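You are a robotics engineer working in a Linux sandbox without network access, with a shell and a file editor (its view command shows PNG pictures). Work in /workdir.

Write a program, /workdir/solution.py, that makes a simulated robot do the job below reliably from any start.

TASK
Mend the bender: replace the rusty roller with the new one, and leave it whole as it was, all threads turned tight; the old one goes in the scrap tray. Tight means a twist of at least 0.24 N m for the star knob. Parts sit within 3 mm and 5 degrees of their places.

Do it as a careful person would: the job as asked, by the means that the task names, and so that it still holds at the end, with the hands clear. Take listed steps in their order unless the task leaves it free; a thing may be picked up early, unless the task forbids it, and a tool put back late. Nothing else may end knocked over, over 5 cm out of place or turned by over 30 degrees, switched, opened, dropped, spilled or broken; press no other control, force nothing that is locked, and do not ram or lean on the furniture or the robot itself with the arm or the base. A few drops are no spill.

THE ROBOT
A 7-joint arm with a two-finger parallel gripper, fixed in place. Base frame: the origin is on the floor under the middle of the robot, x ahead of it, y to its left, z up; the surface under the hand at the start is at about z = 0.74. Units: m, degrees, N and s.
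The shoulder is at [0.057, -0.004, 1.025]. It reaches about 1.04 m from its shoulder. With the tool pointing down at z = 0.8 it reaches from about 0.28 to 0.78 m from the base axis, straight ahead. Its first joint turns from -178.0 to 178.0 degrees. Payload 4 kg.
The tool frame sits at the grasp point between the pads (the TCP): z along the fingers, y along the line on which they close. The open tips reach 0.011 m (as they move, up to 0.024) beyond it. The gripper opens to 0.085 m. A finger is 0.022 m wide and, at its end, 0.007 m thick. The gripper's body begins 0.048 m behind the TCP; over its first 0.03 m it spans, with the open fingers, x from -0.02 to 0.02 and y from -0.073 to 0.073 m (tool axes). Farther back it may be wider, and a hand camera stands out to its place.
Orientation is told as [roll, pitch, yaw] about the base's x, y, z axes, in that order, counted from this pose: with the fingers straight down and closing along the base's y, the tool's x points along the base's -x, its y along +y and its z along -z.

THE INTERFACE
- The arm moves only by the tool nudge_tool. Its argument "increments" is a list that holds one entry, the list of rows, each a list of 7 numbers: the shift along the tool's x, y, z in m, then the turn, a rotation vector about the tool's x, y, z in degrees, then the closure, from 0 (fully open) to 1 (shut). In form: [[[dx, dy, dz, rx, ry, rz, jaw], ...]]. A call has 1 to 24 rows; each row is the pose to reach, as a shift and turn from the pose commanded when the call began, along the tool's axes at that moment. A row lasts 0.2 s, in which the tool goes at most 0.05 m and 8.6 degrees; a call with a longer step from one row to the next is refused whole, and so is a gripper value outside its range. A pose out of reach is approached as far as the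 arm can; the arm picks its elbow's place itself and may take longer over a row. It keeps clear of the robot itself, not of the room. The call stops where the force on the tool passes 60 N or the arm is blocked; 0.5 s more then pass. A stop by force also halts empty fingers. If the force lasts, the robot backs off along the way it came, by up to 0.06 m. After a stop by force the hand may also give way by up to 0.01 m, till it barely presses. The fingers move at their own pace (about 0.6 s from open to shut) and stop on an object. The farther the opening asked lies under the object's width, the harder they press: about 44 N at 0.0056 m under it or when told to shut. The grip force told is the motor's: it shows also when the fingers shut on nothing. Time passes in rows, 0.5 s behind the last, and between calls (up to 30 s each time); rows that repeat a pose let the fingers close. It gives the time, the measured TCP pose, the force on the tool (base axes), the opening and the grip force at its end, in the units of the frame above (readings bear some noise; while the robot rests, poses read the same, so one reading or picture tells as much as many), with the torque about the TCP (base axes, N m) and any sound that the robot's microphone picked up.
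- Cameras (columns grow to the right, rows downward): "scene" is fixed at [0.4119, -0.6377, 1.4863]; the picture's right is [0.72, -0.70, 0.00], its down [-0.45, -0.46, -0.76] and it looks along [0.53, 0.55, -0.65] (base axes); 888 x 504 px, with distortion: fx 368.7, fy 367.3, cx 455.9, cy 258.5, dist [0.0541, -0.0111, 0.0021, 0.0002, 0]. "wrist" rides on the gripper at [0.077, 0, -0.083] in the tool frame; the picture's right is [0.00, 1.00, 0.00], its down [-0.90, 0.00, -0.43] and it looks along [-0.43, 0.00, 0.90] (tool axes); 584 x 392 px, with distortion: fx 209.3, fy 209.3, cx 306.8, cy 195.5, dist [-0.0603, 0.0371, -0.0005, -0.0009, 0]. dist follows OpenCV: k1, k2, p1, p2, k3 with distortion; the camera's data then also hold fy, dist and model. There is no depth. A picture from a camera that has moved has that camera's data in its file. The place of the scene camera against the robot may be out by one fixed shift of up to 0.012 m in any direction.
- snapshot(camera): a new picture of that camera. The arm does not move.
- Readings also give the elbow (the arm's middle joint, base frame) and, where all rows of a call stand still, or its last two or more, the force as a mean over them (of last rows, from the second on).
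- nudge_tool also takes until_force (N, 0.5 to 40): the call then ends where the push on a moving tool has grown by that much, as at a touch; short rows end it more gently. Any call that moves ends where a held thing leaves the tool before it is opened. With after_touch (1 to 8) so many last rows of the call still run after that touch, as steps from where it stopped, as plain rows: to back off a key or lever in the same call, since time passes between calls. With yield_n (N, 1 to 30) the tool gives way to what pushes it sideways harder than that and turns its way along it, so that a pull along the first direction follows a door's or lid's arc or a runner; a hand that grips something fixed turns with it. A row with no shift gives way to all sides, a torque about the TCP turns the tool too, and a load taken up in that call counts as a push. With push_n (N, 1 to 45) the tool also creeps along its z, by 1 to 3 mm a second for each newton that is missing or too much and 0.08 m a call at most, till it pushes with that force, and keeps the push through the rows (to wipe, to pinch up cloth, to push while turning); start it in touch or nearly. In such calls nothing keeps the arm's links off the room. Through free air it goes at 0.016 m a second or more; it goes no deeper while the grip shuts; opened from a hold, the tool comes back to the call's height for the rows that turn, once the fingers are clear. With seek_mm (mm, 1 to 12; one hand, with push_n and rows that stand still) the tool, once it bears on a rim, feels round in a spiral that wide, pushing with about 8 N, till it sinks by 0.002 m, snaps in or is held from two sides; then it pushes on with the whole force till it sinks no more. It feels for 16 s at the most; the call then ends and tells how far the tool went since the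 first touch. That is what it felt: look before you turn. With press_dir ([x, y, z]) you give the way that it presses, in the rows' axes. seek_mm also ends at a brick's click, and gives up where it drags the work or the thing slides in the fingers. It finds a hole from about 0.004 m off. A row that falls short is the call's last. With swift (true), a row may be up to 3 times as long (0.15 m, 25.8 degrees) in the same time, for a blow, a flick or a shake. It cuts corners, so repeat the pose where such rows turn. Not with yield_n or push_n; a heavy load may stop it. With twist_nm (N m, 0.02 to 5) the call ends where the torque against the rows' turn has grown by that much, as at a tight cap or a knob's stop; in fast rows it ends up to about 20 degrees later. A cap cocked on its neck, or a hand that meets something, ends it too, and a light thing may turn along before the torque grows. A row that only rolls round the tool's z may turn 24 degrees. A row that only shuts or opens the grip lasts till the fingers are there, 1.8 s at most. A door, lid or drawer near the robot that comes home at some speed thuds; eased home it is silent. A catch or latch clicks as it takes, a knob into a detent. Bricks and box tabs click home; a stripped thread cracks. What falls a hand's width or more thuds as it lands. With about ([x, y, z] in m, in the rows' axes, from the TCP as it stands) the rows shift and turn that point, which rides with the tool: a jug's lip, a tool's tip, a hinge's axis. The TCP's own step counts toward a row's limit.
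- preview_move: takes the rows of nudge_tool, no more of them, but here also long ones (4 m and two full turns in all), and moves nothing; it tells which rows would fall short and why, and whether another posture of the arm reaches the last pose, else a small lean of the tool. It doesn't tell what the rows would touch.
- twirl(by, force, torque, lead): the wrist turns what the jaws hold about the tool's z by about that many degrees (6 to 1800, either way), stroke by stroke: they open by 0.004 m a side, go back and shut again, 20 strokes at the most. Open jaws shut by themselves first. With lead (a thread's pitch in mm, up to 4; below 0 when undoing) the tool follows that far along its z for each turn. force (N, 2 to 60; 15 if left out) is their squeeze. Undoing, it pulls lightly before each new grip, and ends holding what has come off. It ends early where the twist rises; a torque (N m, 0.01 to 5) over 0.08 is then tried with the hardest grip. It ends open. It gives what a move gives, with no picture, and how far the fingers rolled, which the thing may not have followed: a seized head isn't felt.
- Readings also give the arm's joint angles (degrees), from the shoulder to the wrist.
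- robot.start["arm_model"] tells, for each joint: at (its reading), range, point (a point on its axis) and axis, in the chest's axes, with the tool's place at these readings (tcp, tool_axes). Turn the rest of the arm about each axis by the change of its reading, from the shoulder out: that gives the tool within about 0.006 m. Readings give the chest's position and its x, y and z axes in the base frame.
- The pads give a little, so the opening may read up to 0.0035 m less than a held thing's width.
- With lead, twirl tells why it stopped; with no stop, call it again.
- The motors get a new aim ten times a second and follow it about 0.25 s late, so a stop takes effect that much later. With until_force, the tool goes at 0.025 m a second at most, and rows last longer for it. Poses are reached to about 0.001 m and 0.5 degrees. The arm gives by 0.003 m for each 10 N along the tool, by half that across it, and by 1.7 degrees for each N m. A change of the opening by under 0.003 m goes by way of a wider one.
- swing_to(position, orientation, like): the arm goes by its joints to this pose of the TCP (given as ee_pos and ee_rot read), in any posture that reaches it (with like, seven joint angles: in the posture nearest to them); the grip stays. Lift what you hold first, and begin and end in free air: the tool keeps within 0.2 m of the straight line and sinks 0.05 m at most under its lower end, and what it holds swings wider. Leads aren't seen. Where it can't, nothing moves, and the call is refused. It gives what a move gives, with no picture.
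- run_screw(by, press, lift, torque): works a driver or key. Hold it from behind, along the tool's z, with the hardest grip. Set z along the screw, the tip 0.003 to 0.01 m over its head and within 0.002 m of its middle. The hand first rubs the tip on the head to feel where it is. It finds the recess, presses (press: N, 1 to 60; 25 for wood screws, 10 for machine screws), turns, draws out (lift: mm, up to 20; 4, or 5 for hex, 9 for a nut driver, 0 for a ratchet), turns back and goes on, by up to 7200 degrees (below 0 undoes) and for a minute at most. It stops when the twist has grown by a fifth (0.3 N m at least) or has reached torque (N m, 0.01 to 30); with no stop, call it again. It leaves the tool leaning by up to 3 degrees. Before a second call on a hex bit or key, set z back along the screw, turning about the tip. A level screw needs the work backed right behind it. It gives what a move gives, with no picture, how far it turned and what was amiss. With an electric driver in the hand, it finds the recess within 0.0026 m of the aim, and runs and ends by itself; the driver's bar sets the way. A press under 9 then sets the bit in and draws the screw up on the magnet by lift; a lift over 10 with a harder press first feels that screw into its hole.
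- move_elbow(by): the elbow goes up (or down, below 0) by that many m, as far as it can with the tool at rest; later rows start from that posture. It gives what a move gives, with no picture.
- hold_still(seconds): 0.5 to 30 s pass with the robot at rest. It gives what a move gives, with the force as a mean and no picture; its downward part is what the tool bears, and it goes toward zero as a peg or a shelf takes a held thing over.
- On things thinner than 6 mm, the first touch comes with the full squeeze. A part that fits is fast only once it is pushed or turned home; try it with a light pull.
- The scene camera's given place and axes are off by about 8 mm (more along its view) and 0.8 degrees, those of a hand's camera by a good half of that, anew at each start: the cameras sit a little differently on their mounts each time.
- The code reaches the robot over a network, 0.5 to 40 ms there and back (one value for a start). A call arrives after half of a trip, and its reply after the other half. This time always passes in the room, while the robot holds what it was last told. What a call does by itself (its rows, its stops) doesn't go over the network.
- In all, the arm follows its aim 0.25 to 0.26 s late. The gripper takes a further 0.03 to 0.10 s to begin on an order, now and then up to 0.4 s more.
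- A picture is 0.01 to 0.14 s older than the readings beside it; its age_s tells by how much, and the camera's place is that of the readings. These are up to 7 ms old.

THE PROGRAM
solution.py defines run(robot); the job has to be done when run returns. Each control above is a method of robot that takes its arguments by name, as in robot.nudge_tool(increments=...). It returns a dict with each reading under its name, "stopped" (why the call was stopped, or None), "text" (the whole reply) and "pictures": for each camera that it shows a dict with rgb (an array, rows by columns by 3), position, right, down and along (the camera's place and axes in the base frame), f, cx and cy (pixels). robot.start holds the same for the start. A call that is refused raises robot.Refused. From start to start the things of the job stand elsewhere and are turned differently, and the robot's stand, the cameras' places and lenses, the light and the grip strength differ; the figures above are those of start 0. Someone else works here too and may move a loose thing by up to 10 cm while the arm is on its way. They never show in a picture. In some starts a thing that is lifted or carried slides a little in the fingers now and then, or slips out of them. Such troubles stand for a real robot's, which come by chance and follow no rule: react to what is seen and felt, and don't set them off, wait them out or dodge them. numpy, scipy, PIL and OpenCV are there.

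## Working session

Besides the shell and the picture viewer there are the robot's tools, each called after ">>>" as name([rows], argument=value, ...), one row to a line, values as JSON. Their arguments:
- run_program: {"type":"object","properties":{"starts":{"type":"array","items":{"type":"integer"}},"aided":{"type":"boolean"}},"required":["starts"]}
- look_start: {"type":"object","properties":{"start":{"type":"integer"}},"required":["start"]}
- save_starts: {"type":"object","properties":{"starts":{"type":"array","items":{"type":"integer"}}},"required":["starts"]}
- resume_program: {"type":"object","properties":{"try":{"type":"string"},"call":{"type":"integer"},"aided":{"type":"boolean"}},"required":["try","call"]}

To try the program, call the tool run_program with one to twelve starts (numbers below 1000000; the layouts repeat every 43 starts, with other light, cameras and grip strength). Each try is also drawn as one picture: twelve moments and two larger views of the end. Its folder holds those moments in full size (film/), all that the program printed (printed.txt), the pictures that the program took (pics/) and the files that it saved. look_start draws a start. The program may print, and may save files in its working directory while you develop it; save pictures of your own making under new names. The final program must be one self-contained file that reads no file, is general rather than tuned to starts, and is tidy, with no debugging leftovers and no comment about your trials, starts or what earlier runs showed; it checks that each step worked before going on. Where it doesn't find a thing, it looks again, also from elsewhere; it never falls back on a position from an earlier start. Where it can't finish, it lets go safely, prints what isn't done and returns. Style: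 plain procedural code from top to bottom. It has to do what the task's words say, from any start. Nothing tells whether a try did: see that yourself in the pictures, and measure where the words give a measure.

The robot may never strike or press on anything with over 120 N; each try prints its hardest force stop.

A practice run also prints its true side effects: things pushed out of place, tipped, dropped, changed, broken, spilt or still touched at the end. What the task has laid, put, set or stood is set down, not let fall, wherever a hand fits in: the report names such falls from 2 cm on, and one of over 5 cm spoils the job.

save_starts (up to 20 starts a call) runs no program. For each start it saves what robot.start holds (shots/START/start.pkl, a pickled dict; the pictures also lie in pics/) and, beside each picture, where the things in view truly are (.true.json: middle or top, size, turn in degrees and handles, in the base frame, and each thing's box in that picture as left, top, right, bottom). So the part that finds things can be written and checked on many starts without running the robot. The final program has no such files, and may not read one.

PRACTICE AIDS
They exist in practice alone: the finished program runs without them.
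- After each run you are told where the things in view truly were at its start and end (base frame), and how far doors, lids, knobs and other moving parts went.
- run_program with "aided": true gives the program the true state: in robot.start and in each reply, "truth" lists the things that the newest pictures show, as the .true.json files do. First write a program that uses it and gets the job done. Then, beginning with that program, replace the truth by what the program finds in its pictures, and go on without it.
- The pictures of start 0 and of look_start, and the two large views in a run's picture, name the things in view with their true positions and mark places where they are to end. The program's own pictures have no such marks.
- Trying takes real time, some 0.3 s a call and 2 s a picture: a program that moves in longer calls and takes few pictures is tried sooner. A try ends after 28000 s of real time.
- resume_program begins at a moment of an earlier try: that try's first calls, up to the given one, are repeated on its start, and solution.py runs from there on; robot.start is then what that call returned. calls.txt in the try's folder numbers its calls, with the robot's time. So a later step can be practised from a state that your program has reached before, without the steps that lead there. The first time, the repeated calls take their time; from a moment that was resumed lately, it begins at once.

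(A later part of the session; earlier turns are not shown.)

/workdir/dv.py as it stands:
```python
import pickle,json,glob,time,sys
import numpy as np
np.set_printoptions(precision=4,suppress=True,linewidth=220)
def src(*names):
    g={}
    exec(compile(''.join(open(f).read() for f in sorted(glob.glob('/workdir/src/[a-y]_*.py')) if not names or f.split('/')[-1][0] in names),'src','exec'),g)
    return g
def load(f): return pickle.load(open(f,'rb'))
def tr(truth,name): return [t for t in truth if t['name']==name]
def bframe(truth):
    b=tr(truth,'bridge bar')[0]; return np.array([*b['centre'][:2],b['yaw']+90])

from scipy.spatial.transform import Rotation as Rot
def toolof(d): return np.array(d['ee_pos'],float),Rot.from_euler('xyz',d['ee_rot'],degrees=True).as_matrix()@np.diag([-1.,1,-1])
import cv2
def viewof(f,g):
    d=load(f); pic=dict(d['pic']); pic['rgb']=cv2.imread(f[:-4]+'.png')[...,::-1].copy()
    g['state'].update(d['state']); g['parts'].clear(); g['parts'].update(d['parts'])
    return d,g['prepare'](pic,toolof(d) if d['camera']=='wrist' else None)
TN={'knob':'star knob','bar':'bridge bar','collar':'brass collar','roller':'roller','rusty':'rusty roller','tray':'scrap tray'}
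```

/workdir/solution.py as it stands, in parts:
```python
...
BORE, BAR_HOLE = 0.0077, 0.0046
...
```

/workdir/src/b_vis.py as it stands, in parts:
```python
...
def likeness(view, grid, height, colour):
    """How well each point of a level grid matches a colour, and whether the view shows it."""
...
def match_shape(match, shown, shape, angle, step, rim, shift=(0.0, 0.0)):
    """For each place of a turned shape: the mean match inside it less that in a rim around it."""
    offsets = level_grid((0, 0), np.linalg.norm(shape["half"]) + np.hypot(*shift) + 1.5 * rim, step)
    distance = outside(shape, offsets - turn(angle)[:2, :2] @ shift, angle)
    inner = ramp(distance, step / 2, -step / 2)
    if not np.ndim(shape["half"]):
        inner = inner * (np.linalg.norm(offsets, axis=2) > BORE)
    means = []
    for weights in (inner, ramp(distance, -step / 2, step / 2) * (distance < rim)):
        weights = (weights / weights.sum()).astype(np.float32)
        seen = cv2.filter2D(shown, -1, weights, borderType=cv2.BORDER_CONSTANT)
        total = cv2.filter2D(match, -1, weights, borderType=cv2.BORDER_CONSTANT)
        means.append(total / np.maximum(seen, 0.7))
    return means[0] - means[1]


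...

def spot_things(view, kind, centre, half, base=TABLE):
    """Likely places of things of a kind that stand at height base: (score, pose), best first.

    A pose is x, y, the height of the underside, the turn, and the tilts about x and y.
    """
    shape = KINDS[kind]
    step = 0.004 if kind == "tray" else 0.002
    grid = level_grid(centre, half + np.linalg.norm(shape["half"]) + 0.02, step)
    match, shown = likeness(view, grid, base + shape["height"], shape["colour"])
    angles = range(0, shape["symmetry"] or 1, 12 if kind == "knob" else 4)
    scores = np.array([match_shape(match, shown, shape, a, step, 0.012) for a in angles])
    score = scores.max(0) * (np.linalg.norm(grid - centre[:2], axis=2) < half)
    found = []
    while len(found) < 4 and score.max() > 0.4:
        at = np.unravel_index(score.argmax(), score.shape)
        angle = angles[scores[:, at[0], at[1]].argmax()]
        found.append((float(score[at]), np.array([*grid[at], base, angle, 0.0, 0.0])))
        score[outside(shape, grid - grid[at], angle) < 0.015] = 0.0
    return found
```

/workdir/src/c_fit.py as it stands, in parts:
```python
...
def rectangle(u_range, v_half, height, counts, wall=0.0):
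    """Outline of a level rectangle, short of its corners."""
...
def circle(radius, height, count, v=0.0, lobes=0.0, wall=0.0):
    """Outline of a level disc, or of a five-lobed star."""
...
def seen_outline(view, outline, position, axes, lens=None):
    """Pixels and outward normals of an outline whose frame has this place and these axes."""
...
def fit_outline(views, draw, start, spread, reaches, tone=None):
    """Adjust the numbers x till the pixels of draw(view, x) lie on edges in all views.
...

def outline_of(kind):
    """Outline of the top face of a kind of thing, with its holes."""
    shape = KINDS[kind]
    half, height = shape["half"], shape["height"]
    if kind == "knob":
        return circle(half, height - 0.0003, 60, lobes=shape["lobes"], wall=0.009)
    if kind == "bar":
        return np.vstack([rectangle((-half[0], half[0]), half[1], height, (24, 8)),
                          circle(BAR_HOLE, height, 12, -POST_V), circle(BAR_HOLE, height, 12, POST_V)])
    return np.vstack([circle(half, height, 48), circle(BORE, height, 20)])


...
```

View /workdir/v/g.png

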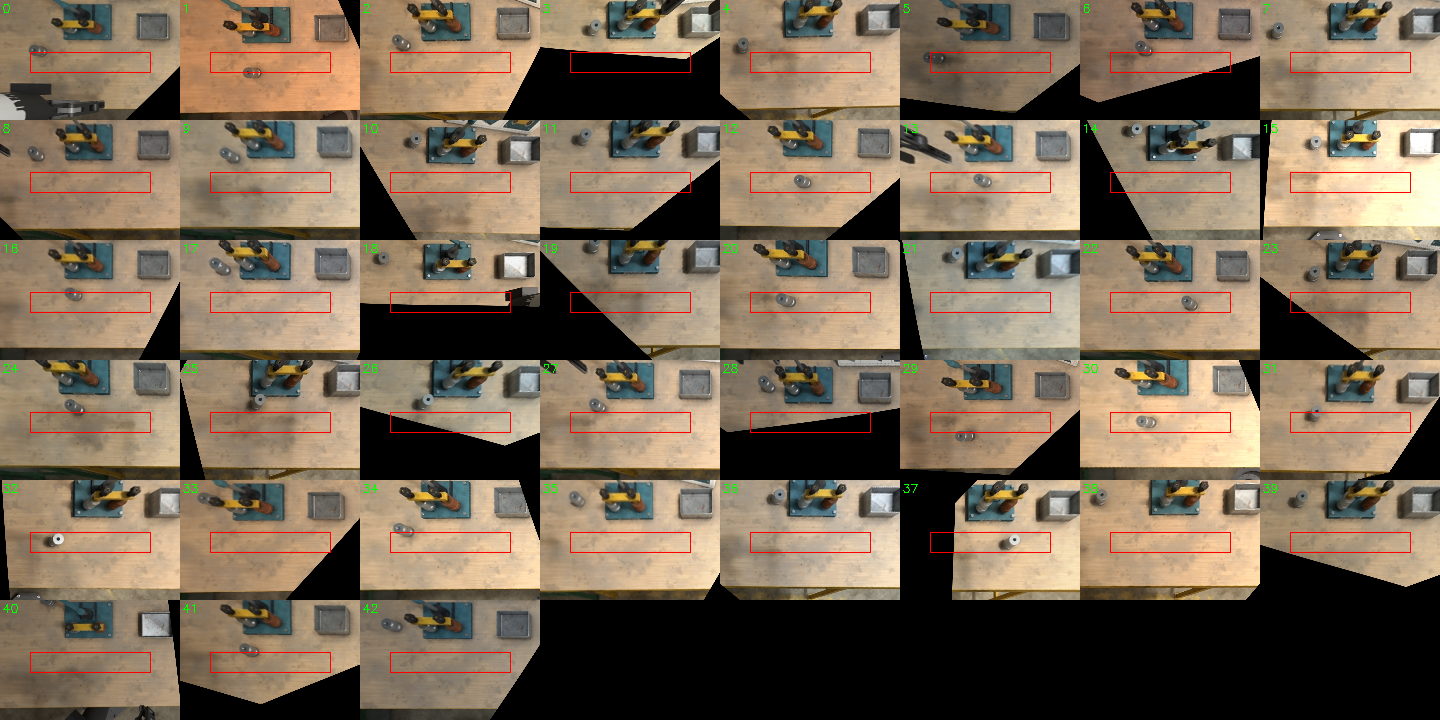

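```bash
cd /workdir && cp -r src src_v1 && cat > src/a_head.py <<'E'
"""Mend the ring bender: swap its rusty roller for the new one and screw it together again."""
import cv2
import numpy as np
from scipy.optimize import least_squares
from scipy.spatial.transform import Rotation

# Lengths are in m and angles in degrees. The bender's own frame lies under the middle of the
# bridge bar, with u towards the crank and v along the bar.
TABLE = 0.74
PLATE_U, PLATE_V, PLATE_TOP = (-0.0488, 0.1234), 0.114, TABLE + 0.012
POST_V, STUD_TOP = 0.058, TABLE + 0.093
CRANK_HUB, CRANK_HANDLE = np.array([0.062, 0.0]), np.array([0.124, 0.097])
CARRY, OVER_CRANK = TABLE + 0.15, TABLE + 0.25

# half: half sizes of a box, or a radius; seat: height of the underside in the bender;
# grip: height of the bite over the underside; width: the opening when held;
# symmetry: the turn after which it looks the same.
KINDS = {
    "knob": {"half": 0.0167, "lobes": 0.002, "boss": 0.01, "hole": 0.0043, "height": 0.024,
             "seat": TABLE + 0.075, "grip": 0.016, "width": 0.035, "colour": "black", "symmetry": 72},
    "bar": {"half": (0.015, 0.0825), "hole": 0.0049, "height": 0.008,
            "seat": TABLE + 0.067, "grip": 0.0135, "width": 0.030, "colour": "yellow", "symmetry": 180},
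    "collar": {"half": 0.01455, "hole": 0.0071, "height": 0.014,
               "seat": TABLE + 0.052, "grip": 0.015, "width": 0.030, "colour": "brass", "symmetry": 1},
    "roller": {"half": 0.0257, "hole": 0.0082, "height": 0.032,
               "seat": TABLE + 0.020, "grip": 0.017, "width": 0.052, "colour": "steel", "symmetry": 1},
    "rusty": {"half": 0.0257, "hole": 0.0074, "height": 0.032,
              "seat": TABLE + 0.020, "grip": 0.016, "width": 0.052, "colour": "rust", "symmetry": 1},
    "tray": {"half": (0.06, 0.075), "height": 0.035, "colour": "tin", "symmetry": 180},
}
BAR_GRIP = 0.033        # the bar is held this far from its middle, clear of the crank's hub
KNOB_BOSS = 0.011       # length of the boss under a knob's star
KNOB_LEAD_IN = 0.0075   # an unscrewed knob rests this far over its seat
THREAD, STROKE = 0.00125, 216
TIGHT = 0.45            # N m

FULL_OPENING = 0.0853
SLACK = 0.013           # the fingers open this much wider than a part
BITE = 0.012            # parts are held this far beyond the TCP
PITCHES = (-25, 55)     # how far the hand may tip its camera down and up near the bench
# The hand as boxes in the tool frame: x from, x to, half width along y, height over the TCP.
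HAND = [(-0.02, 0.02, 0.073, 0.048), (-0.045, 0.045, 0.045, 0.078), (0.04, 0.1, 0.03, 0.06)]
CAMERA_PLACE = np.array([0.077, 0.0, -0.083])
CAMERA_AXES = np.array([[0.0, -0.9026, -0.4305], [1.0, 0.0, 0.0], [0.0, -0.4305, 0.9026]])
TOOL_DOWN = np.diag([-1.0, 1.0, -1.0])
UP = np.array([0.0, 0.0, 1.0])

# A part's pose is x, y, the height of its lowest point, its turn, and its tilt:
# 0 when upright, 90 on its side (its top then faces the way it is turned), 180 upside down.
state = {}
parts = {}


# ---------------------------------------------------------------- frames and shapes

def rotation(vector):
    """Matrix of a rotation vector."""
    return Rotation.from_rotvec(np.array(vector, float), degrees=True).as_matrix()


def turn(angle):
    """Matrix of a turn about the vertical."""
    return rotation([0.0, 0.0, angle])


def nearest(angle, wish, period):
    """The angle, give or take whole periods, that is nearest to the wish."""
    return angle + period * round((wish - angle) / period)


def at_height(spot, height):
    """The point at a height over a spot."""
    return np.array([spot[0], spot[1], height])


def apart(first, second):
    """Distance between two places, seen from above."""
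    return np.hypot(first[0] - second[0], first[1] - second[1])


def from_bender(points):
    """Points (u, v) of the bender's frame as (x, y)."""
    x, y, angle = state["bender"]
    return np.asarray(points, float) @ turn(angle)[:2, :2].T + [x, y]


def to_bender(points):
    """Points (x, y) as (u, v) of the bender's frame."""
    x, y, angle = state["bender"]
    return (np.asarray(points, float) - [x, y]) @ turn(angle)[:2, :2]


def level_grid(centre, half, step):
    """A square grid of (x, y); rows run along y and columns along x."""
    ticks = np.arange(-round(half / step), round(half / step) + 1) * step
    return np.stack(np.meshgrid(centre[0] + ticks, centre[1] + ticks), -1)


def shape_of(kind, tilt):
    """Sizes of a thing as seen from above; a round part on its side shows as a box."""
    shape = KINDS[kind]
    if tilt != 90:
        return shape
    width = shape["width"]
    return {**shape, "half": (shape["height"] / 2, width / 2), "height": width, "widest": width / 2,
            "grip": 0.45 * width, "symmetry": 360 if "boss" in shape else 180}


def outside(shape, offsets, angle):
    """How far points lie outside a turned shape; offsets are from its middle."""
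    u, v = np.moveaxis(offsets @ turn(angle)[:2, :2], -1, 0)
    if not np.ndim(shape["half"]):
        return np.hypot(u, v) - shape["half"] - shape.get("lobes", 0.0) * np.cos(5 * np.arctan2(v, u))
    half_u, half_v = shape["half"]
    half_v = np.where(u < KNOB_BOSS - half_u, shape.get("boss", half_v), half_v)
    return np.maximum(np.abs(u) - half_u, np.abs(v) - half_v)
E
python3 - <<'E'
def sub(f,a,b):
    s=open(f).read(); assert s.count(a)==1,(f,a,s.count(a)); open(f,'w').write(s.replace(a,b))
f='/workdir/src/b_vis.py'
sub(f,'(np.linalg.norm(offsets, axis=2) > BORE)','(np.linalg.norm(offsets, axis=2) > 0.008)')
s=open(f).read()
s=s[:s.index('def spot_things')]+'''def spot_things(view, kind, centre, half, base=TABLE, tilt=0):
    """Likely places of things of a kind that rest at height base: (score, pose), best first."""
    shape = shape_of(kind, tilt)
    step = 0.004 if kind == "tray" else 0.002
    grid = level_grid(centre, half + np.linalg.norm(shape["half"]) + 0.02, step)
    match, shown = likeness(view, grid, base + shape.get("widest", shape["height"]), shape["colour"])
    angles = range(0, shape["symmetry"], 12 if kind == "knob" else 4)
    scores = np.array([match_shape(match, shown, shape, a, step, 0.012) for a in angles])
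    score = scores.max(0) * (np.linalg.norm(grid - centre[:2], axis=2) < half)
    found = []
    while len(found) < 4 and score.max() > 0.4:
        at = np.unravel_index(score.argmax(), score.shape)
        angle = angles[scores[:, at[0], at[1]].argmax()]
        found.append((float(score[at]), np.array([*grid[at], base, angle, tilt])))
        score[outside(shape, grid - grid[at], angle) < 0.015] = 0.0
    return found
'''
open(f,'w').write(s)
f='/workdir/src/c_fit.py'
s=open(f).read()
s=s[:s.index('def outline_of')]+'''def outline_of(kind, holes=True):
    """Outline of the top face of a kind of part, over the middle of its underside."""
    shape = KINDS[kind]
    half, height = shape["half"], shape["height"]
    if kind == "bar":
        rim = rectangle((-half[0], half[0]), half[1], height, (24, 8))
    elif kind == "knob":
        rim = circle(half, height, 60, lobes=shape["lobes"], wall=0.009)
    else:
        rim = circle(half, height, 48)
    places = (-POST_V, POST_V) if kind == "bar" else (0.0,)
    return np.vstack([rim] + [circle(shape["hole"], height, 16, v) for v in places if holes])


def fit_part(views, kind, guess, holes=True):
    """Pose of a level part from its edges, and the share of them that the poorest view shows."""
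    outline = outline_of(kind, holes)
    x, shares = fit_outline(views, lambda view, x: seen_outline(view, outline, x[:3], turn(x[3])),
                            guess[:4], [0.003, 0.003, 0.004, 5.0], (5, 3, 2))
    return np.array([*x, 0.0]), shares.min()


def fit_held(view, kind, centre, tilt):
    """Middle of a part in the tool's frame, its tilt to the camera, and the share of its edges seen."""
    position, axes = view["tool"]
    outline = outline_of(kind)
    outline[:, 2] -= KINDS[kind]["height"] / 2

    def draw(view, x):
        return seen_outline(view, outline, position + axes @ x[:3],
                            axes @ rotation([0.0, -x[3], 0.0]) @ TOOL_DOWN @ turn(x[4]))

    fits = [fit_outline([view], draw, [*centre, tilt, spin], [0.003, 0.001, 0.003, 4.0, 3.0], (6, 3, 2))
            for spin in ((18, 54) if kind == "knob" else (90,))]
    x, shares = max(fits, key=lambda fit: fit[1][0])
    return x[:3], x[3], shares[0]
'''
open(f,'w').write(s)
E
cat > t_held.py <<'E'
from dv import *
g=src('a','b','c'); globals().update(g)
res={}
for f in sorted(glob.glob(f'runs/01[789]_*/p*_slide_on.pkl')+glob.glob(f'runs/01[789]_*/p*_park.pkl')):
    d,v=viewof(f,g); h=state['held']; kind=parts[h['name']]['kind']; p,ax=v['tool']
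    tilt=np.degrees(np.arctan2(h['up'][0],-h['up'][2])); c0=h['place']+h['up']*KINDS[kind]['height']/2
    t0=time.time(); c,tl,s=fit_held(v,kind,c0,tilt); dt=time.time()-t0
    t=min(tr(d['truth'],TN[kind]),key=lambda t:np.linalg.norm(t['centre']-p-ax@c))
    e=1000*ax.T@(p+ax@c-t['centre'])
    res.setdefault(kind,[]).append([*e,tl-tilt,s,dt])
    if np.linalg.norm(c-c0)>0.0022 or abs(tl-tilt)>3.5 or s<0.6: print(f[5:-4],kind,'err',e.round(1),'slide',(1000*(c-c0)).round(1),'dtilt',round(tl-tilt,1),t['tilt'],round(s,2))
for k,r in res.items(): r=np.array(r); print(k,len(r),'mean',r.mean(0).round(2),'sd',r.std(0).round(2),'minshare',r[:,4].min().round(2))
E
python3 t_held.py
```

```text
017_start44/p015_park knob err [ 2.8 -0.3 -1.7] slide [ 2.3 -0.  -1.3] dtilt -2.8 1 0.75
017_start46/p012_park knob err [ 2.1  0.5 -2.5] slide [ 2.5  0.2 -1.4] dtilt -2.3 0 0.71
017_start46/p015_park knob err [ 3.1  0.7 -2.8] slide [ 3.1  0.1 -0.8] dtilt -2.7 0 0.78
017_start46/p037_slide_on knob err [ 3.1 -0.2 -2.5] slide [ 1.2  0.1 -2.1] dtilt -2.1 1 0.8
017_start46/p042_slide_on knob err [ 2.9  0.6 -2.2] slide [ 1.2  0.1 -2.2] dtilt -2.4 0 0.64
017_start55/p015_park knob err [ 3.4  0.3 -2.3] slide [ 3.   0.2 -3. ] dtilt -3.5 0 0.74
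017_start61/p022_park roller err [-2.5 -0.1  0.2] slide [-2.9 -0.   0.1] dtilt 13.2 0 0.55
017_start61/p025_slide_on roller err [-2.3 -0.3  0.5] slide [-2.4 -0.   0.9] dtilt -0.0 0 1.0
017_start61/p030_slide_on collar err [-1.5  0.1  1. ] slide [-2.1 -0.   0.8] dtilt -0.2 0 1.0
018_start100/p015_park knob err [ 2.4  0.4 -2.6] slide [ 2.1  0.1 -2.3] dtilt -2.7 0 0.72
018_start100/p037_slide_on knob err [ 2.4 -0.2 -2.8] slide [ 2.9  0.2 -3. ] dtilt -2.4 1 0.76
018_start100/p042_slide_on knob err [ 2.5  0.8 -2.8] slide [ 2.8  0.3 -3.1] dtilt -3.4 0 0.7
018_start105/p012_park knob err [ 1.5  0.4 -1.4] slide [ 1.8  0.3 -2.4] dtilt -2.5 0 0.7
018_start105/p015_park knob err [ 2.6  0.7 -2.8] slide [ 2.7  0.4 -2.7] dtilt -4.0 0 0.68
018_start105/p027_slide_on roller err [-1.4  0.4  0.8] slide [-2.   0.6  0.9] dtilt 0.1 0 0.97
018_start105/p042_slide_on knob err [ 1.6  0.4 -1.3] slide [ 1.8  0.4 -1.3] dtilt -2.3 1 0.8
018_start105/p047_slide_on knob err [ 3.   0.4 -2.5] slide [ 2.9  0.2 -2.1] dtilt -3.3 0 0.76
018_start108/p015_park knob err [ 2.3 -0.4 -1.8] slide [ 2.6 -0.   0.6] dtilt -2.4 0 0.67
018_start108/p016_park bar err [0.3 0.5 0.7] slide [0.8 0.2 3. ] dtilt 4.2 4 0.74
018_start108/p039_slide_on knob err [ 2.9  0.1 -1.1] slide [ 2.3  0.3 -1.6] dtilt -0.7 2 0.67
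018_start108/p044_slide_on knob err [ 3.4  0.7 -1.7] slide [ 2.3  0.1 -2.1] dtilt -2.2 1 0.64
018_start114/p012_park knob err [-0.8  0.3  1.5] slide [-0.9  0.2  2.2] dtilt -2.8 0 0.67
018_start114/p015_park knob err [ 3.1  0.2 -2.3] slide [ 2.5  0.2 -1.8] dtilt -3.6 0 0.76
018_start114/p044_slide_on knob err [ 1.9  0.3 -2.6] slide [ 2.2  0.3 -2.5] dtilt -3.1 1 0.76
018_start115/p015_park knob err [ 3.   0.8 -2.7] slide [ 2.8  0.4 -0.8] dtilt -3.4 0 0.76
018_start115/p038_slide_on knob err [ 2.1  0.3 -2. ] slide [ 2.1  0.3 -1.8] dtilt -2.8 1 0.82
018_start118/p015_park knob err [ 4.5  1.3 -3.8] slide [ 5.   0.7 -2.8] dtilt -7.5 0 0.45
018_start118/p037_slide_on knob err [ 2.1  0.4 -1.8] slide [ 1.9  0.7 -1.5] dtilt -2.2 2 0.75
018_start118/p042_slide_on knob err [ 3.3  0.8 -3. ] slide [ 3.3  1.  -3. ] dtilt -2.6 2 0.61
018_start120/p022_slide_on roller err [-3.  -0.3  1.5] slide [-2.8 -0.2  1.3] dtilt -0.1 0 1.0
018_start120/p037_slide_on knob err [ 2.4  0.3 -2.2] slide [ 2.5  0.  -2.7] dtilt -2.7 1 0.75
018_start120/p042_slide_on knob err [ 1.4  0.3 -1.3] slide [ 1.3 -0.1 -2.1] dtilt -2.7 0 0.67
018_start124/p012_park knob err [ 2.5 -0.4 -1.4] slide [ 2.5 -0.1 -1.8] dtilt -2.2 0 0.74
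018_start124/p015_park knob err [ 2.7  0.  -2.4] slide [ 2.1  0.2 -1.3] dtilt -1.6 0 0.76
018_start124/p040_slide_on knob err [ 2.7 -0.6 -2.4] slide [ 2.3 -0.1 -2.2] dtilt -2.0 0 0.74
018_start124/p045_slide_on knob err [ 2.9  0.5 -2.8] slide [ 3.   0.1 -2.6] dtilt -2.6 0 0.68
018_start126/p012_park knob err [ 2.3  0.9 -2.6] slide [ 2.7  0.8 -1.3] dtilt -1.6 0 0.76
018_start126/p015_park knob err [ 3.7  1.2 -2.8] slide [ 3.4  0.9 -2.3] dtilt -2.3 0 0.75
018_start126/p045_slide_on knob err [ 4.5  1.3 -4. ] slide [ 2.5  1.1 -3.9] dtilt -2.6 1 0.76
018_start126/p050_slide_on knob err [ 3.5  0.9 -2.5] slide [ 3.1  1.  -2.8] dtilt -2.4 0 0.76
018_start91/p037_slide_on knob err [ 2.4  0.4 -2.1] slide [ 1.9  0.  -2.3] dtilt -2.8 0 0.83
018_start93/p015_park knob err [ 3.6 -0.3 -2.1] slide [ 3.2  0.  -1.7] dtilt -2.4 0 0.71
018_start93/p044_slide_on knob err [ 3.1  0.6 -2. ] slide [ 2.4  0.  -2. ] dtilt -2.0 0 0.86
018_start93/p049_slide_on knob err [ 3.2 -0.3 -1.5] slide [ 2.4 -0.2 -2.1] dtilt -1.9 2 0.74
018_start98/p012_park knob err [ 2.6  0.2 -1.3] slide [ 2.1  0.3 -0.9] dtilt -2.9 1 0.72
018_start98/p015_park knob err [ 3.   0.4 -2. ] slide [ 2.5  0.2 -0.9] dtilt -3.2 0 0.72
018_start98/p037_slide_on knob err [ 3.3  0.1 -2. ] slide [ 2.6  0.4 -2.5] dtilt -3.3 1 0.76
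018_start98/p042_slide_on knob err [ 2.8  0.3 -2.3] slide [ 2.2  0.3 -3. ] dtilt -2.5 0 0.7
019_start129/p018_park knob err [ 2.6  0.1 -2.4] slide [ 2.9  0.1 -3.2] dtilt -2.5 0 0.74
019_start130/p027_park knob err [ 1.7  0.9 -1.8] slide [ 2.   0.6 -1.4] dtilt -1.4 0 0.76
019_start131/p018_park knob err [ 1.8  0.5 -1.7] slide [ 2.1  0.5 -1.1] dtilt -2.7 0 0.67
019_start131/p027_park knob err [ 2.   0.4 -1.7] slide [ 2.3  0.5 -1.3] dtilt -1.8 1 0.64
019_start133/p023_park knob err [ 2.8  0.9 -2. ] slide [ 3.1  0.4 -1.8] dtilt -2.2 0 0.7
019_start135/p018_park knob err [ 2.5  0.2 -1.3] slide [ 2.8 -0.2 -1.3] dtilt -2.6 0 0.72
019_start138/p023_park knob err [ 2.5  0.1 -1.2] slide [ 2.1  0.3 -1. ] dtilt -1.9 0 0.71
019_start138/p025_park bar err [-1.   0.1 -0.3] slide [-0.5  0.3  1.2] dtilt 1.9 2 0.58
019_start139/p027_park knob err [-0.1  0.3 -0.1] slide [0.4 0.5 0.5] dtilt -0.2 0 0.59
019_start140/p032_park bar err [ 0.3 -0.   2.1] slide [1.6 0.5 0.1] dtilt 1.0 176 0.48
knob 75 mean [ 2.15  0.29 -1.68 -2.37  0.72  0.32] sd [1.05 0.44 0.97 0.94 0.06 0.09] minshare 0.45
bar 37 mean [ 0.14  0.33 -0.18  0.47  0.76  0.09] sd [0.6  0.35 0.6  0.73 0.06 0.02] minshare 0.48
collar 30 mean [-0.74  0.28  0.06  0.08  1.    0.09] sd [0.62 0.36 0.52 0.34 0.   0.02] minshare 0.98
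roller 19 mean [-1.33  0.34  0.49  0.88  0.93  0.09] sd [0.73 0.36 0.46 2.9  0.13 0.02] minshare 0.55
```

```bash
cd /workdir && ls -la . src src_v1 && cat mk.sh && wc -l src/* && cat src/a_head.py
```

```text
.:
total 208
drwxr-xr-x 10 agent agent  4096 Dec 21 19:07 .
drwxr-xr-x 22 root  root   4096 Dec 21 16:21 ..
-rw-r--r--  1 agent agent  1754 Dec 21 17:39 cals14.pkl
-rw-r--r--  1 agent agent  1100 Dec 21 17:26 colst.py
-rw-r--r--  1 agent agent   514 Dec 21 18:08 crop.py
-rw-r--r--  1 agent agent  1107 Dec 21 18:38 dv.py
drwxr-xr-x  2 agent agent  4096 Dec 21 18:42 exp
-rw-r--r--  1 agent agent   582 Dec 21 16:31 grid.py
-rw-r--r--  1 agent agent   777 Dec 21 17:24 kin.py
-rw-r--r--  1 agent agent  3788 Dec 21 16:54 lib.py
-rw-r--r--  1 agent agent  3744 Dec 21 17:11 lib2.py
-rw-r--r--  1 agent agent  3805 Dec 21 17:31 lib3.py
-rwxr-xr-x  1 agent agent   174 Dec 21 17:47 mk.sh
-rw-r--r--  1 agent agent   937 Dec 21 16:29 mont.py
drwxr-xr-x  2 agent agent  4096 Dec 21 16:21 pics
drwxr-xr-x 58 agent agent  4096 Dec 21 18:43 runs
drwxr-xr-x 45 agent agent  4096 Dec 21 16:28 shots
-rwxr-xr-x  1 agent agent   199 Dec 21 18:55 show.sh
-rw-r--r--  1 agent agent 57335 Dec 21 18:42 solution.py
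drwxr-xr-x  2 agent agent  4096 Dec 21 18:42 src
drwxr-xr-x  2 agent agent  4096 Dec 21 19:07 src_v1
drwxr-xr-x  3 agent agent  4096 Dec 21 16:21 start0
-rw-r--r--  1 agent agent   954 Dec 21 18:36 summ.py
-rw-r--r--  1 agent agent   869 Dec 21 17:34 t_cal.py
-rw-r--r--  1 agent agent  1326 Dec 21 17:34 t_cal2.py
-rw-r--r--  1 agent agent   545 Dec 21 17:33 t_cam.py
-rw-r--r--  1 agent agent  1584 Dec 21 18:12 t_cand.py
-rw-r--r--  1 agent agent   745 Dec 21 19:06 t_edge.py
-rw-r--r--  1 agent agent  1366 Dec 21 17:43 t_find.py
-rw-r--r--  1 agent agent   916 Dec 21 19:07 t_held.py
-rw-r--r--  1 agent agent   916 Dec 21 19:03 t_home.py
-rw-r--r--  1 agent agent   826 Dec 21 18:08 t_lay.py
-rw-r--r--  1 agent agent  1323 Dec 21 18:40 t_rad.py
-rw-r--r--  1 agent agent  1015 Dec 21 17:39 t_shape.py
-rw-r--r--  1 agent agent   563 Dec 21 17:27 t_spot.py
-rw-r--r--  1 agent agent   457 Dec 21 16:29 tab.py
drwxr-xr-x  2 agent agent  4096 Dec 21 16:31 v
-rw-r--r--  1 agent agent   990 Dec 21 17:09 vis0.py
-rw-r--r--  1 agent agent   776 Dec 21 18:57 zoomat.py

src:
total 76
drwxr-xr-x  2 agent agent  4096 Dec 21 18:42 .
drwxr-xr-x 10 agent agent  4096 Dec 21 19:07 ..
-rw-r--r--  1 agent agent  5230 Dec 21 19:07 a_head.py
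-rw-r--r--  1 agent agent  6608 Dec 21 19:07 b_vis.py
-rw-r--r--  1 agent agent  6490 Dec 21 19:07 c_fit.py
-rw-r--r--  1 agent agent  7747 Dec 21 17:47 d_move.py
-rw-r--r--  1 agent agent  7767 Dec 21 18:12 e_find.py
-rw-r--r--  1 agent agent 18121 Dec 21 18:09 f_task.py
-rw-r--r--  1 agent agent  4623 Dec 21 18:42 z_dev.py

src_v1:
total 72
drwxr-xr-x  2 agent agent  4096 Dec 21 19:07 .
drwxr-xr-x 10 agent agent  4096 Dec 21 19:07 ..
-rw-r--r--  1 agent agent  3742 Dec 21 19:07 a_head.py
-rw-r--r--  1 agent agent  6674 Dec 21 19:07 b_vis.py
-rw-r--r--  1 agent agent  5998 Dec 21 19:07 c_fit.py
-rw-r--r--  1 agent agent  7747 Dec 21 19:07 d_move.py
-rw-r--r--  1 agent agent  7767 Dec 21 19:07 e_find.py
-rw-r--r--  1 agent agent 18121 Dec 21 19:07 f_task.py
-rw-r--r--  1 agent agent  4623 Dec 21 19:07 z_dev.py
#!/bin/sh
cd /workdir
if [ "$1" = final ]; then cat src/[a-y]_*.py > solution.py; else cat src/[a-z]_*.py > solution.py; fi
python3 -c "import solution" && wc -l solution.py
  116 src/a_head.py
  132 src/b_vis.py
  130 src/c_fit.py
  182 src/d_move.py
  170 src/e_find.py
  427 src/f_task.py
   72 src/z_dev.py
 1229 total
"""Mend the ring bender: swap its rusty roller for the new one and screw it together again."""
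import cv2
import numpy as np
from scipy.optimize import least_squares
from scipy.spatial.transform import Rotation

# Lengths are in m and angles in degrees. The bender's own frame lies under the middle of the
# bridge bar, with u towards the crank and v along the bar.
TABLE = 0.74
PLATE_U, PLATE_V, PLATE_TOP = (-0.0488, 0.1234), 0.114, TABLE + 0.012
POST_V, STUD_TOP = 0.058, TABLE + 0.093
CRANK_HUB, CRANK_HANDLE = np.array([0.062, 0.0]), np.array([0.124, 0.097])
CARRY, OVER_CRANK = TABLE + 0.15, TABLE + 0.25

# half: half sizes of a box, or a radius; seat: height of the underside in the bender;
# grip: height of the bite over the underside; width: the opening when held;
# symmetry: the turn after which it looks the same.
KINDS = {
    "knob": {"half": 0.0167, "lobes": 0.002, "boss": 0.01, "hole": 0.0043, "height": 0.024,
             "seat": TABLE + 0.075, "grip": 0.016, "width": 0.035, "colour": "black", "symmetry": 72},
    "bar": {"half": (0.015, 0.0825), "hole": 0.0049, "height": 0.008,
            "seat": TABLE + 0.067, "grip": 0.0135, "width": 0.030, "colour": "yellow", "symmetry": 180},
    "collar": {"half": 0.01455, "hole": 0.0071, "height": 0.014,
               "seat": TABLE + 0.052, "grip": 0.015, "width": 0.030, "colour": "brass", "symmetry": 1},
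    "roller": {"half": 0.0257, "hole": 0.0082, "height": 0.032,
               "seat": TABLE + 0.020, "grip": 0.017, "width": 0.052, "colour": "steel", "symmetry": 1},
    "rusty": {"half": 0.0257, "hole": 0.0074, "height": 0.032,
              "seat": TABLE + 0.020, "grip": 0.016, "width": 0.052, "colour": "rust", "symmetry": 1},
    "tray": {"half": (0.06, 0.075), "height": 0.035, "colour": "tin", "symmetry": 180},
}
BAR_GRIP = 0.033        # the bar is held this far from its middle, clear of the crank's hub
KNOB_BOSS = 0.011       # length of the boss under a knob's star
KNOB_LEAD_IN = 0.0075   # an unscrewed knob rests this far over its seat
THREAD, STROKE = 0.00125, 216
TIGHT = 0.45            # N m

FULL_OPENING = 0.0853
SLACK = 0.013           # the fingers open this much wider than a part
BITE = 0.012            # parts are held this far beyond the TCP
PITCHES = (-25, 55)     # how far the hand may tip its camera down and up near the bench
# The hand as boxes in the tool frame: x from, x to, half width along y, height over the TCP.
HAND = [(-0.02, 0.02, 0.073, 0.048), (-0.045, 0.045, 0.045, 0.078), (0.04, 0.1, 0.03, 0.06)]
CAMERA_PLACE = np.array([0.077, 0.0, -0.083])
CAMERA_AXES = np.array([[0.0, -0.9026, -0.4305], [1.0, 0.0, 0.0], [0.0, -0.4305, 0.9026]])
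TOOL_DOWN = np.diag([-1.0, 1.0, -1.0])
UP = np.array([0.0, 0.0, 1.0])

# A part's pose is x, y, the height of its lowest point, its turn, and its tilt:
# 0 when upright, 90 on its side (its top then faces the way it is turned), 180 upside down.
state = {}
parts = {}


# ---------------------------------------------------------------- frames and shapes

def rotation(vector):
    """Matrix of a rotation vector."""
    return Rotation.from_rotvec(np.array(vector, float), degrees=True).as_matrix()


def turn(angle):
    """Matrix of a turn about the vertical."""
    return rotation([0.0, 0.0, angle])


def nearest(angle, wish, period):
    """The angle, give or take whole periods, that is nearest to the wish."""
    return angle + period * round((wish - angle) / period)


def at_height(spot, height):
    """The point at a height over a spot."""
    return np.array([spot[0], spot[1], height])


def apart(first, second):
    """Distance between two places, seen from above."""
    return np.hypot(first[0] - second[0], first[1] - second[1])


def from_bender(points):
    """Points (u, v) of the bender's frame as (x, y)."""
    x, y, angle = state["bender"]
    return np.asarray(points, float) @ turn(angle)[:2, :2].T + [x, y]


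def to_bender(points):
    """Points (x, y) as (u, v) of the bender's frame."""
    x, y, angle = state["bender"]
    return (np.asarray(points, float) - [x, y]) @ turn(angle)[:2, :2]


def level_grid(centre, half, step):
    """A square grid of (x, y); rows run along y and columns along x."""
    ticks = np.arange(-round(half / step), round(half / step) + 1) * step
    return np.stack(np.meshgrid(centre[0] + ticks, centre[1] + ticks), -1)


def shape_of(kind, tilt):
    """Sizes of a thing as seen from above; a round part on its side shows as a box."""
    shape = KINDS[kind]
    if tilt != 90:
        return shape
    width = shape["width"]
    return {**shape, "half": (shape["height"] / 2, width / 2), "height": width, "widest": width / 2,
            "grip": 0.45 * width, "symmetry": 360 if "boss" in shape else 180}


def outside(shape, offsets, angle):
    """How far points lie outside a turned shape; offsets are from its middle."""
    u, v = np.moveaxis(offsets @ turn(angle)[:2, :2], -1, 0)
    if not np.ndim(shape["half"]):
        return np.hypot(u, v) - shape["half"] - shape.get("lobes", 0.0) * np.cos(5 * np.arctan2(v, u))
    half_u, half_v = shape["half"]
    half_v = np.where(u < KNOB_BOSS - half_u, shape.get("boss", half_v), half_v)
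    return np.maximum(np.abs(u) - half_u, np.abs(v) - half_v)
```

```bash
cd /workdir && cat src/b_vis.py src/c_fit.py
```

```text
# ---------------------------------------------------------------- pictures

def prepare(picture, tool=None):
    """A picture with its colours scaled so that the bench top is white.

    For a wrist picture, tool is the place and the axes of the tool that carried the camera.
    """
    rgb = picture["rgb"].astype(np.float32) + 1.0
    pixels = cv2.blur(rgb, (5, 5))[::3, ::3].reshape(-1, 3)
    pixels = pixels[(pixels[:, 0] > 90) & (pixels[:, 0] < 252)]
    wood = np.array([200.0, 170.0, 138.0])
    for band in (0.09, 0.05, 0.03):
        alike = np.abs(pixels[:, 1:] / pixels[:, :1] - wood[1:] / wood[0]).max(1) < band
        if alike.sum() > 200:
            wood = np.median(pixels[alike], 0)
    shown = np.ones(rgb.shape[:2], np.float32)
    if tool is not None:
        shown[int(picture["cy"] + 0.14 * picture["fy"]):] = 0.0  # the fingers begin here
    return {"image": rgb / wood.astype(np.float32), "shown": shown, "picture": picture, "tool": tool}


def camera(view, lens=None):
    """Place and axes of the view's camera; lens corrects how the wrist camera sits."""
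    picture = view["picture"]
    if view["tool"] is None:
        return picture["position"], np.array([picture[k] for k in ("right", "down", "along")]).T
    lens = state["lens"] if lens is None else lens
    position, axes = view["tool"]
    return (position + axes @ (CAMERA_PLACE + CAMERA_AXES @ lens[:3]),
            axes @ CAMERA_AXES @ Rotation.from_rotvec(lens[3:]).as_matrix())


def project(view, points, lens=None):
    """Pixels of points of the base frame; far outside the picture for points out of view."""
    position, axes = camera(view, lens)
    local = (points - position) @ axes
    x, y = np.moveaxis(local[..., :2] / np.maximum(local[..., 2:], 1e-3), -1, 0)
    picture = view["picture"]
    k1, k2, p1, p2, k3 = picture["dist"]
    r2 = x * x + y * y
    scale = 1 + r2 * (k1 + r2 * (k2 + r2 * k3))
    pixels = np.stack([x * scale + 2 * p1 * x * y + p2 * (r2 + 2 * x * x),
                       y * scale + 2 * p2 * x * y + p1 * (r2 + 2 * y * y)], -1)
    pixels = pixels * [picture["f"], picture["fy"]] + [picture["cx"], picture["cy"]]
    pixels[r2 > 3.2] = -1000.0
    return pixels


def sample(image, pixels):
    """The image at a two-dimensional array of pixels; zero outside."""
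    pixels = pixels.astype(np.float32)
    return cv2.remap(image, pixels[..., 0], pixels[..., 1], cv2.INTER_LINEAR)


def ramp(value, low, high):
    """0 at low, 1 at high."""
    return np.clip((value - low) / (high - low), 0.0, 1.0)


def likeness(view, grid, height, colour):
    """How well each point of a level grid matches a colour, and whether the view shows it."""
    pixels = project(view, np.dstack([grid, np.full(grid.shape[:2], height)]))
    red, green, blue = np.moveaxis(sample(view["image"], pixels), -1, 0)
    cool = (blue - red) / (blue + red + 0.03)
    leafy = (green - red) / (green + red + 0.03)
    light = (red + green + blue) / 3
    grey = ramp(cool, 0.07, 0.12) * ramp(cool, 0.33, 0.28)
    yellow = ramp(cool, -0.12, -0.22) * ramp(leafy, -0.16, -0.10) * ramp(light, 0.12, 0.2)
    glare = ramp(sample(view["picture"]["rgb"], pixels)[..., 1], 238.0, 250.0)
    match = {"teal": ramp(cool, 0.24, 0.30) * ramp(leafy, 0.15, 0.20),
             "yellow": yellow,
             "brass": np.maximum(yellow, glare),
             "rust": ramp(cool, -0.08, -0.16) * ramp(leafy, -0.09, -0.14),
             "steel": grey * ramp(light, 0.3, 0.4),
             "tin": grey,
             "black": np.maximum(grey * ramp(light, 0.8, 0.65), ramp(light, 0.22, 0.15)),
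             "any": np.maximum(ramp(np.abs(cool), 0.1, 0.14), ramp(light, 0.2, 0.15))}[colour]
    shown = sample(view["shown"], pixels) > 0.99
    return (match * shown).astype(np.float32), shown.astype(np.float32)


def match_shape(match, shown, shape, angle, step, rim, shift=(0.0, 0.0)):
    """For each place of a turned shape: the mean match inside it less that in a rim around it."""
    offsets = level_grid((0, 0), np.linalg.norm(shape["half"]) + np.hypot(*shift) + 1.5 * rim, step)
    distance = outside(shape, offsets - turn(angle)[:2, :2] @ shift, angle)
    inner = ramp(distance, step / 2, -step / 2)
    if not np.ndim(shape["half"]):
        inner = inner * (np.linalg.norm(offsets, axis=2) > 0.008)
    means = []
    for weights in (inner, ramp(distance, -step / 2, step / 2) * (distance < rim)):
        weights = (weights / weights.sum()).astype(np.float32)
        seen = cv2.filter2D(shown, -1, weights, borderType=cv2.BORDER_CONSTANT)
        total = cv2.filter2D(match, -1, weights, borderType=cv2.BORDER_CONSTANT)
        means.append(total / np.maximum(seen, 0.7))
    return means[0] - means[1]


def spot_bender(view, centre, half, step):
    """Score and rough frame of the best match for a teal plate under a yellow bar."""
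    grid = level_grid(centre, half, step)
    teal = likeness(view, grid, PLATE_TOP, "teal")
    yellow = likeness(view, grid, KINDS["knob"]["seat"], "yellow")
    yellow = (cv2.dilate(yellow[0], np.ones((3, 3))), yellow[1])
    plate = {"half": (np.ptp(PLATE_U) / 2, PLATE_V)}
    best = (0.0, None)
    for angle in range(-180, 180, 5):
        on_plate = match_shape(*teal, plate, angle, step, 0.03, (np.mean(PLATE_U), 0.0))
        on_bar = match_shape(*yellow, {"half": (0.02, 0.05)}, angle, step, 0.03)
        score = np.maximum(on_plate, 0) * np.sqrt(np.maximum(on_bar, 0))
        at = np.unravel_index(score.argmax(), score.shape)
        if score[at] > best[0]:
            best = (float(score[at]), np.array([*grid[at], angle]))
    return best


def spot_things(view, kind, centre, half, base=TABLE, tilt=0):
    """Likely places of things of a kind that rest at height base: (score, pose), best first."""
    shape = shape_of(kind, tilt)
    step = 0.004 if kind == "tray" else 0.002
    grid = level_grid(centre, half + np.linalg.norm(shape["half"]) + 0.02, step)
    match, shown = likeness(view, grid, base + shape.get("widest", shape["height"]), shape["colour"])
    angles = range(0, shape["symmetry"], 12 if kind == "knob" else 4)
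    scores = np.array([match_shape(match, shown, shape, a, step, 0.012) for a in angles])
    score = scores.max(0) * (np.linalg.norm(grid - centre[:2], axis=2) < half)
    found = []
    while len(found) < 4 and score.max() > 0.4:
        at = np.unravel_index(score.argmax(), score.shape)
        angle = angles[scores[:, at[0], at[1]].argmax()]
        found.append((float(score[at]), np.array([*grid[at], base, angle, tilt])))
        score[outside(shape, grid - grid[at], angle) < 0.015] = 0.0
    return found

# ---------------------------------------------------------------- outlines
# An outline is an array of rows: a point on the edge of a level face, the way the edge runs
# there (with the face on its left), and the depth of the wall that may show below it.

def rectangle(u_range, v_half, height, counts, wall=0.0):
    """Outline of a level rectangle, short of its corners."""
    near, far = u_range
    corners = np.array([(far, -v_half), (far, v_half), (near, v_half), (near, -v_half)])
    rows = []
    for start, end, count in zip(corners, np.roll(corners, -1, 0), counts * 2):
        way = (end - start) / np.linalg.norm(end - start)
        rows += [[*point, height, *way, 0.0, wall]
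                 for point in np.linspace(start + 0.004 * way, end - 0.004 * way, count)]
    return np.array(rows)


def circle(radius, height, count, v=0.0, lobes=0.0, wall=0.0):
    """Outline of a level disc, or of a five-lobed star."""
    a = np.linspace(0, 2 * np.pi, count, endpoint=False)
    points = (radius + lobes * np.cos(5 * a))[:, None] * np.stack([np.cos(a), np.sin(a)], 1)
    ways = np.roll(points, -1, 0) - np.roll(points, 1, 0)
    ways /= np.linalg.norm(ways, axis=1, keepdims=True)
    return np.column_stack([points + [0.0, v], np.full(count, height), ways,
                            np.zeros(count), np.full(count, wall)])


def seen_outline(view, outline, position, axes, lens=None):
    """Pixels and outward normals of an outline whose frame has this place and these axes."""
    points, ways = outline[:, :3] @ axes.T + position, outline[:, 3:6] @ axes.T
    facing = (np.cross(ways, axes[:, 2]) * (camera(view)[0] - points)).sum(1) > 0
    points = points - (facing * outline[:, 6])[:, None] * axes[:, 2]
    pixels = project(view, points, lens)
    normals = (project(view, points + 0.0005 * ways, lens) - pixels)[:, ::-1] * [-1, 1]
    return pixels, normals / np.maximum(np.linalg.norm(normals, axis=1, keepdims=True), 1e-9)


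def find_edges(view, pixels, normals, reach, tone):
    """How far along each normal the colour changes most, and by how much.

    tone weighs red, green and blue so that the inside is the higher; None takes any change.
    """
    steps = np.arange(-reach - 1.5, reach + 1.6, 0.5)
    sideways = normals[:, None, ::-1] * [1, -1]
    line = pixels[:, None] + steps[:, None] * normals[:, None]
    profile = sum(sample(view["image"], line + k * sideways) for k in (-0.7, 0.0, 0.7)) / 3
    change = profile[:, :-4] - profile[:, 4:]
    strength = np.linalg.norm(change, axis=2) if tone is None else change @ tone
    rows, best = np.arange(len(pixels)), strength[:, 1:-1].argmax(1) + 1
    before, peak, after = (strength[rows, best + k] for k in (-1, 0, 1))
    offset = steps[best + 2] + 0.25 * (after - before) / np.maximum(2 * peak - before - after, 1e-6)
    height, width = view["image"].shape[:2]
    inside = (line.min(1) > 1).all(1) & (line.max(1) < [width - 2, height - 2]).all(1)
    return offset, peak * (inside & (peak >= before) & (peak >= after))


def fit_outline(views, draw, start, spread, reaches, tone=None):
    """Adjust the numbers x till the pixels of draw(view, x) lie on edges in all views.

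    spread tells how far off each number may be at the start. Returns x and, for each view,
    the share of the outline that found its edge.
    """
    start, spread = np.array(start, float), np.array(spread, float)
    scaled = np.zeros(len(start))
    for reach in reaches:
        drawn = [draw(view, start + scaled * spread) for view in views]
        offset, strength = np.hstack([find_edges(view, *lines, reach, tone)
                                      for view, lines in zip(views, drawn)])
        pixels, normals = np.hstack(drawn)
        used = strength > 0.06

        def misfit(trial):
            moved = np.vstack([draw(view, start + trial * spread)[0] for view in views]) - pixels
            return np.where(used, (moved * normals).sum(1) - offset, 0.0)

        scaled = least_squares(lambda trial: np.r_[misfit(trial), 0.3 * trial], scaled,
                               loss="cauchy", f_scale=0.15 * reach, max_nfev=12).x
    good = used & (np.abs(misfit(scaled)) < 0.8)
    return start + scaled * spread, good.reshape(len(views), -1).mean(1)


def calibrate(views, rough):
    """Fit the bender's plate in wrist views; gives its frame and how the camera really sits."""
    plate = rectangle(PLATE_U, PLATE_V, PLATE_TOP, (26, 20), PLATE_TOP - TABLE)

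    def draw(view, x):
        return seen_outline(view, plate, [x[0], x[1], 0.0], turn(x[2]), x[3:])

    spread = [0.005, 0.005, 2.0] + [0.003] * 3 + [0.008] * 3
    x, shares = fit_outline(views, draw, [*rough, *np.zeros(6)], spread, (10, 6, 3, 2),
                            np.array([-1.0, 0.0, 1.0]))
    return x[:3], x[3:], shares


def outline_of(kind, holes=True):
    """Outline of the top face of a kind of part, over the middle of its underside."""
    shape = KINDS[kind]
    half, height = shape["half"], shape["height"]
    if kind == "bar":
        rim = rectangle((-half[0], half[0]), half[1], height, (24, 8))
    elif kind == "knob":
        rim = circle(half, height, 60, lobes=shape["lobes"], wall=0.009)
    else:
        rim = circle(half, height, 48)
    places = (-POST_V, POST_V) if kind == "bar" else (0.0,)
    return np.vstack([rim] + [circle(shape["hole"], height, 16, v) for v in places if holes])


def fit_part(views, kind, guess, holes=True):
    """Pose of a level part from its edges, and the share of them that the poorest view shows."""
    outline = outline_of(kind, holes)
    x, shares = fit_outline(views, lambda view, x: seen_outline(view, outline, x[:3], turn(x[3])),
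                            guess[:4], [0.003, 0.003, 0.004, 5.0], (5, 3, 2))
    return np.array([*x, 0.0]), shares.min()


def fit_held(view, kind, centre, tilt):
    """Middle of a part in the tool's frame, its tilt to the camera, and the share of its edges seen."""
    position, axes = view["tool"]
    outline = outline_of(kind)
    outline[:, 2] -= KINDS[kind]["height"] / 2

    def draw(view, x):
        return seen_outline(view, outline, position + axes @ x[:3],
                            axes @ rotation([0.0, -x[3], 0.0]) @ TOOL_DOWN @ turn(x[4]))

    fits = [fit_outline([view], draw, [*centre, tilt, spin], [0.003, 0.001, 0.003, 4.0, 3.0], (6, 3, 2))
            for spin in ((18, 54) if kind == "knob" else (90,))]
    x, shares = max(fits, key=lambda fit: fit[1][0])
    return x[:3], x[3], shares[0]
```

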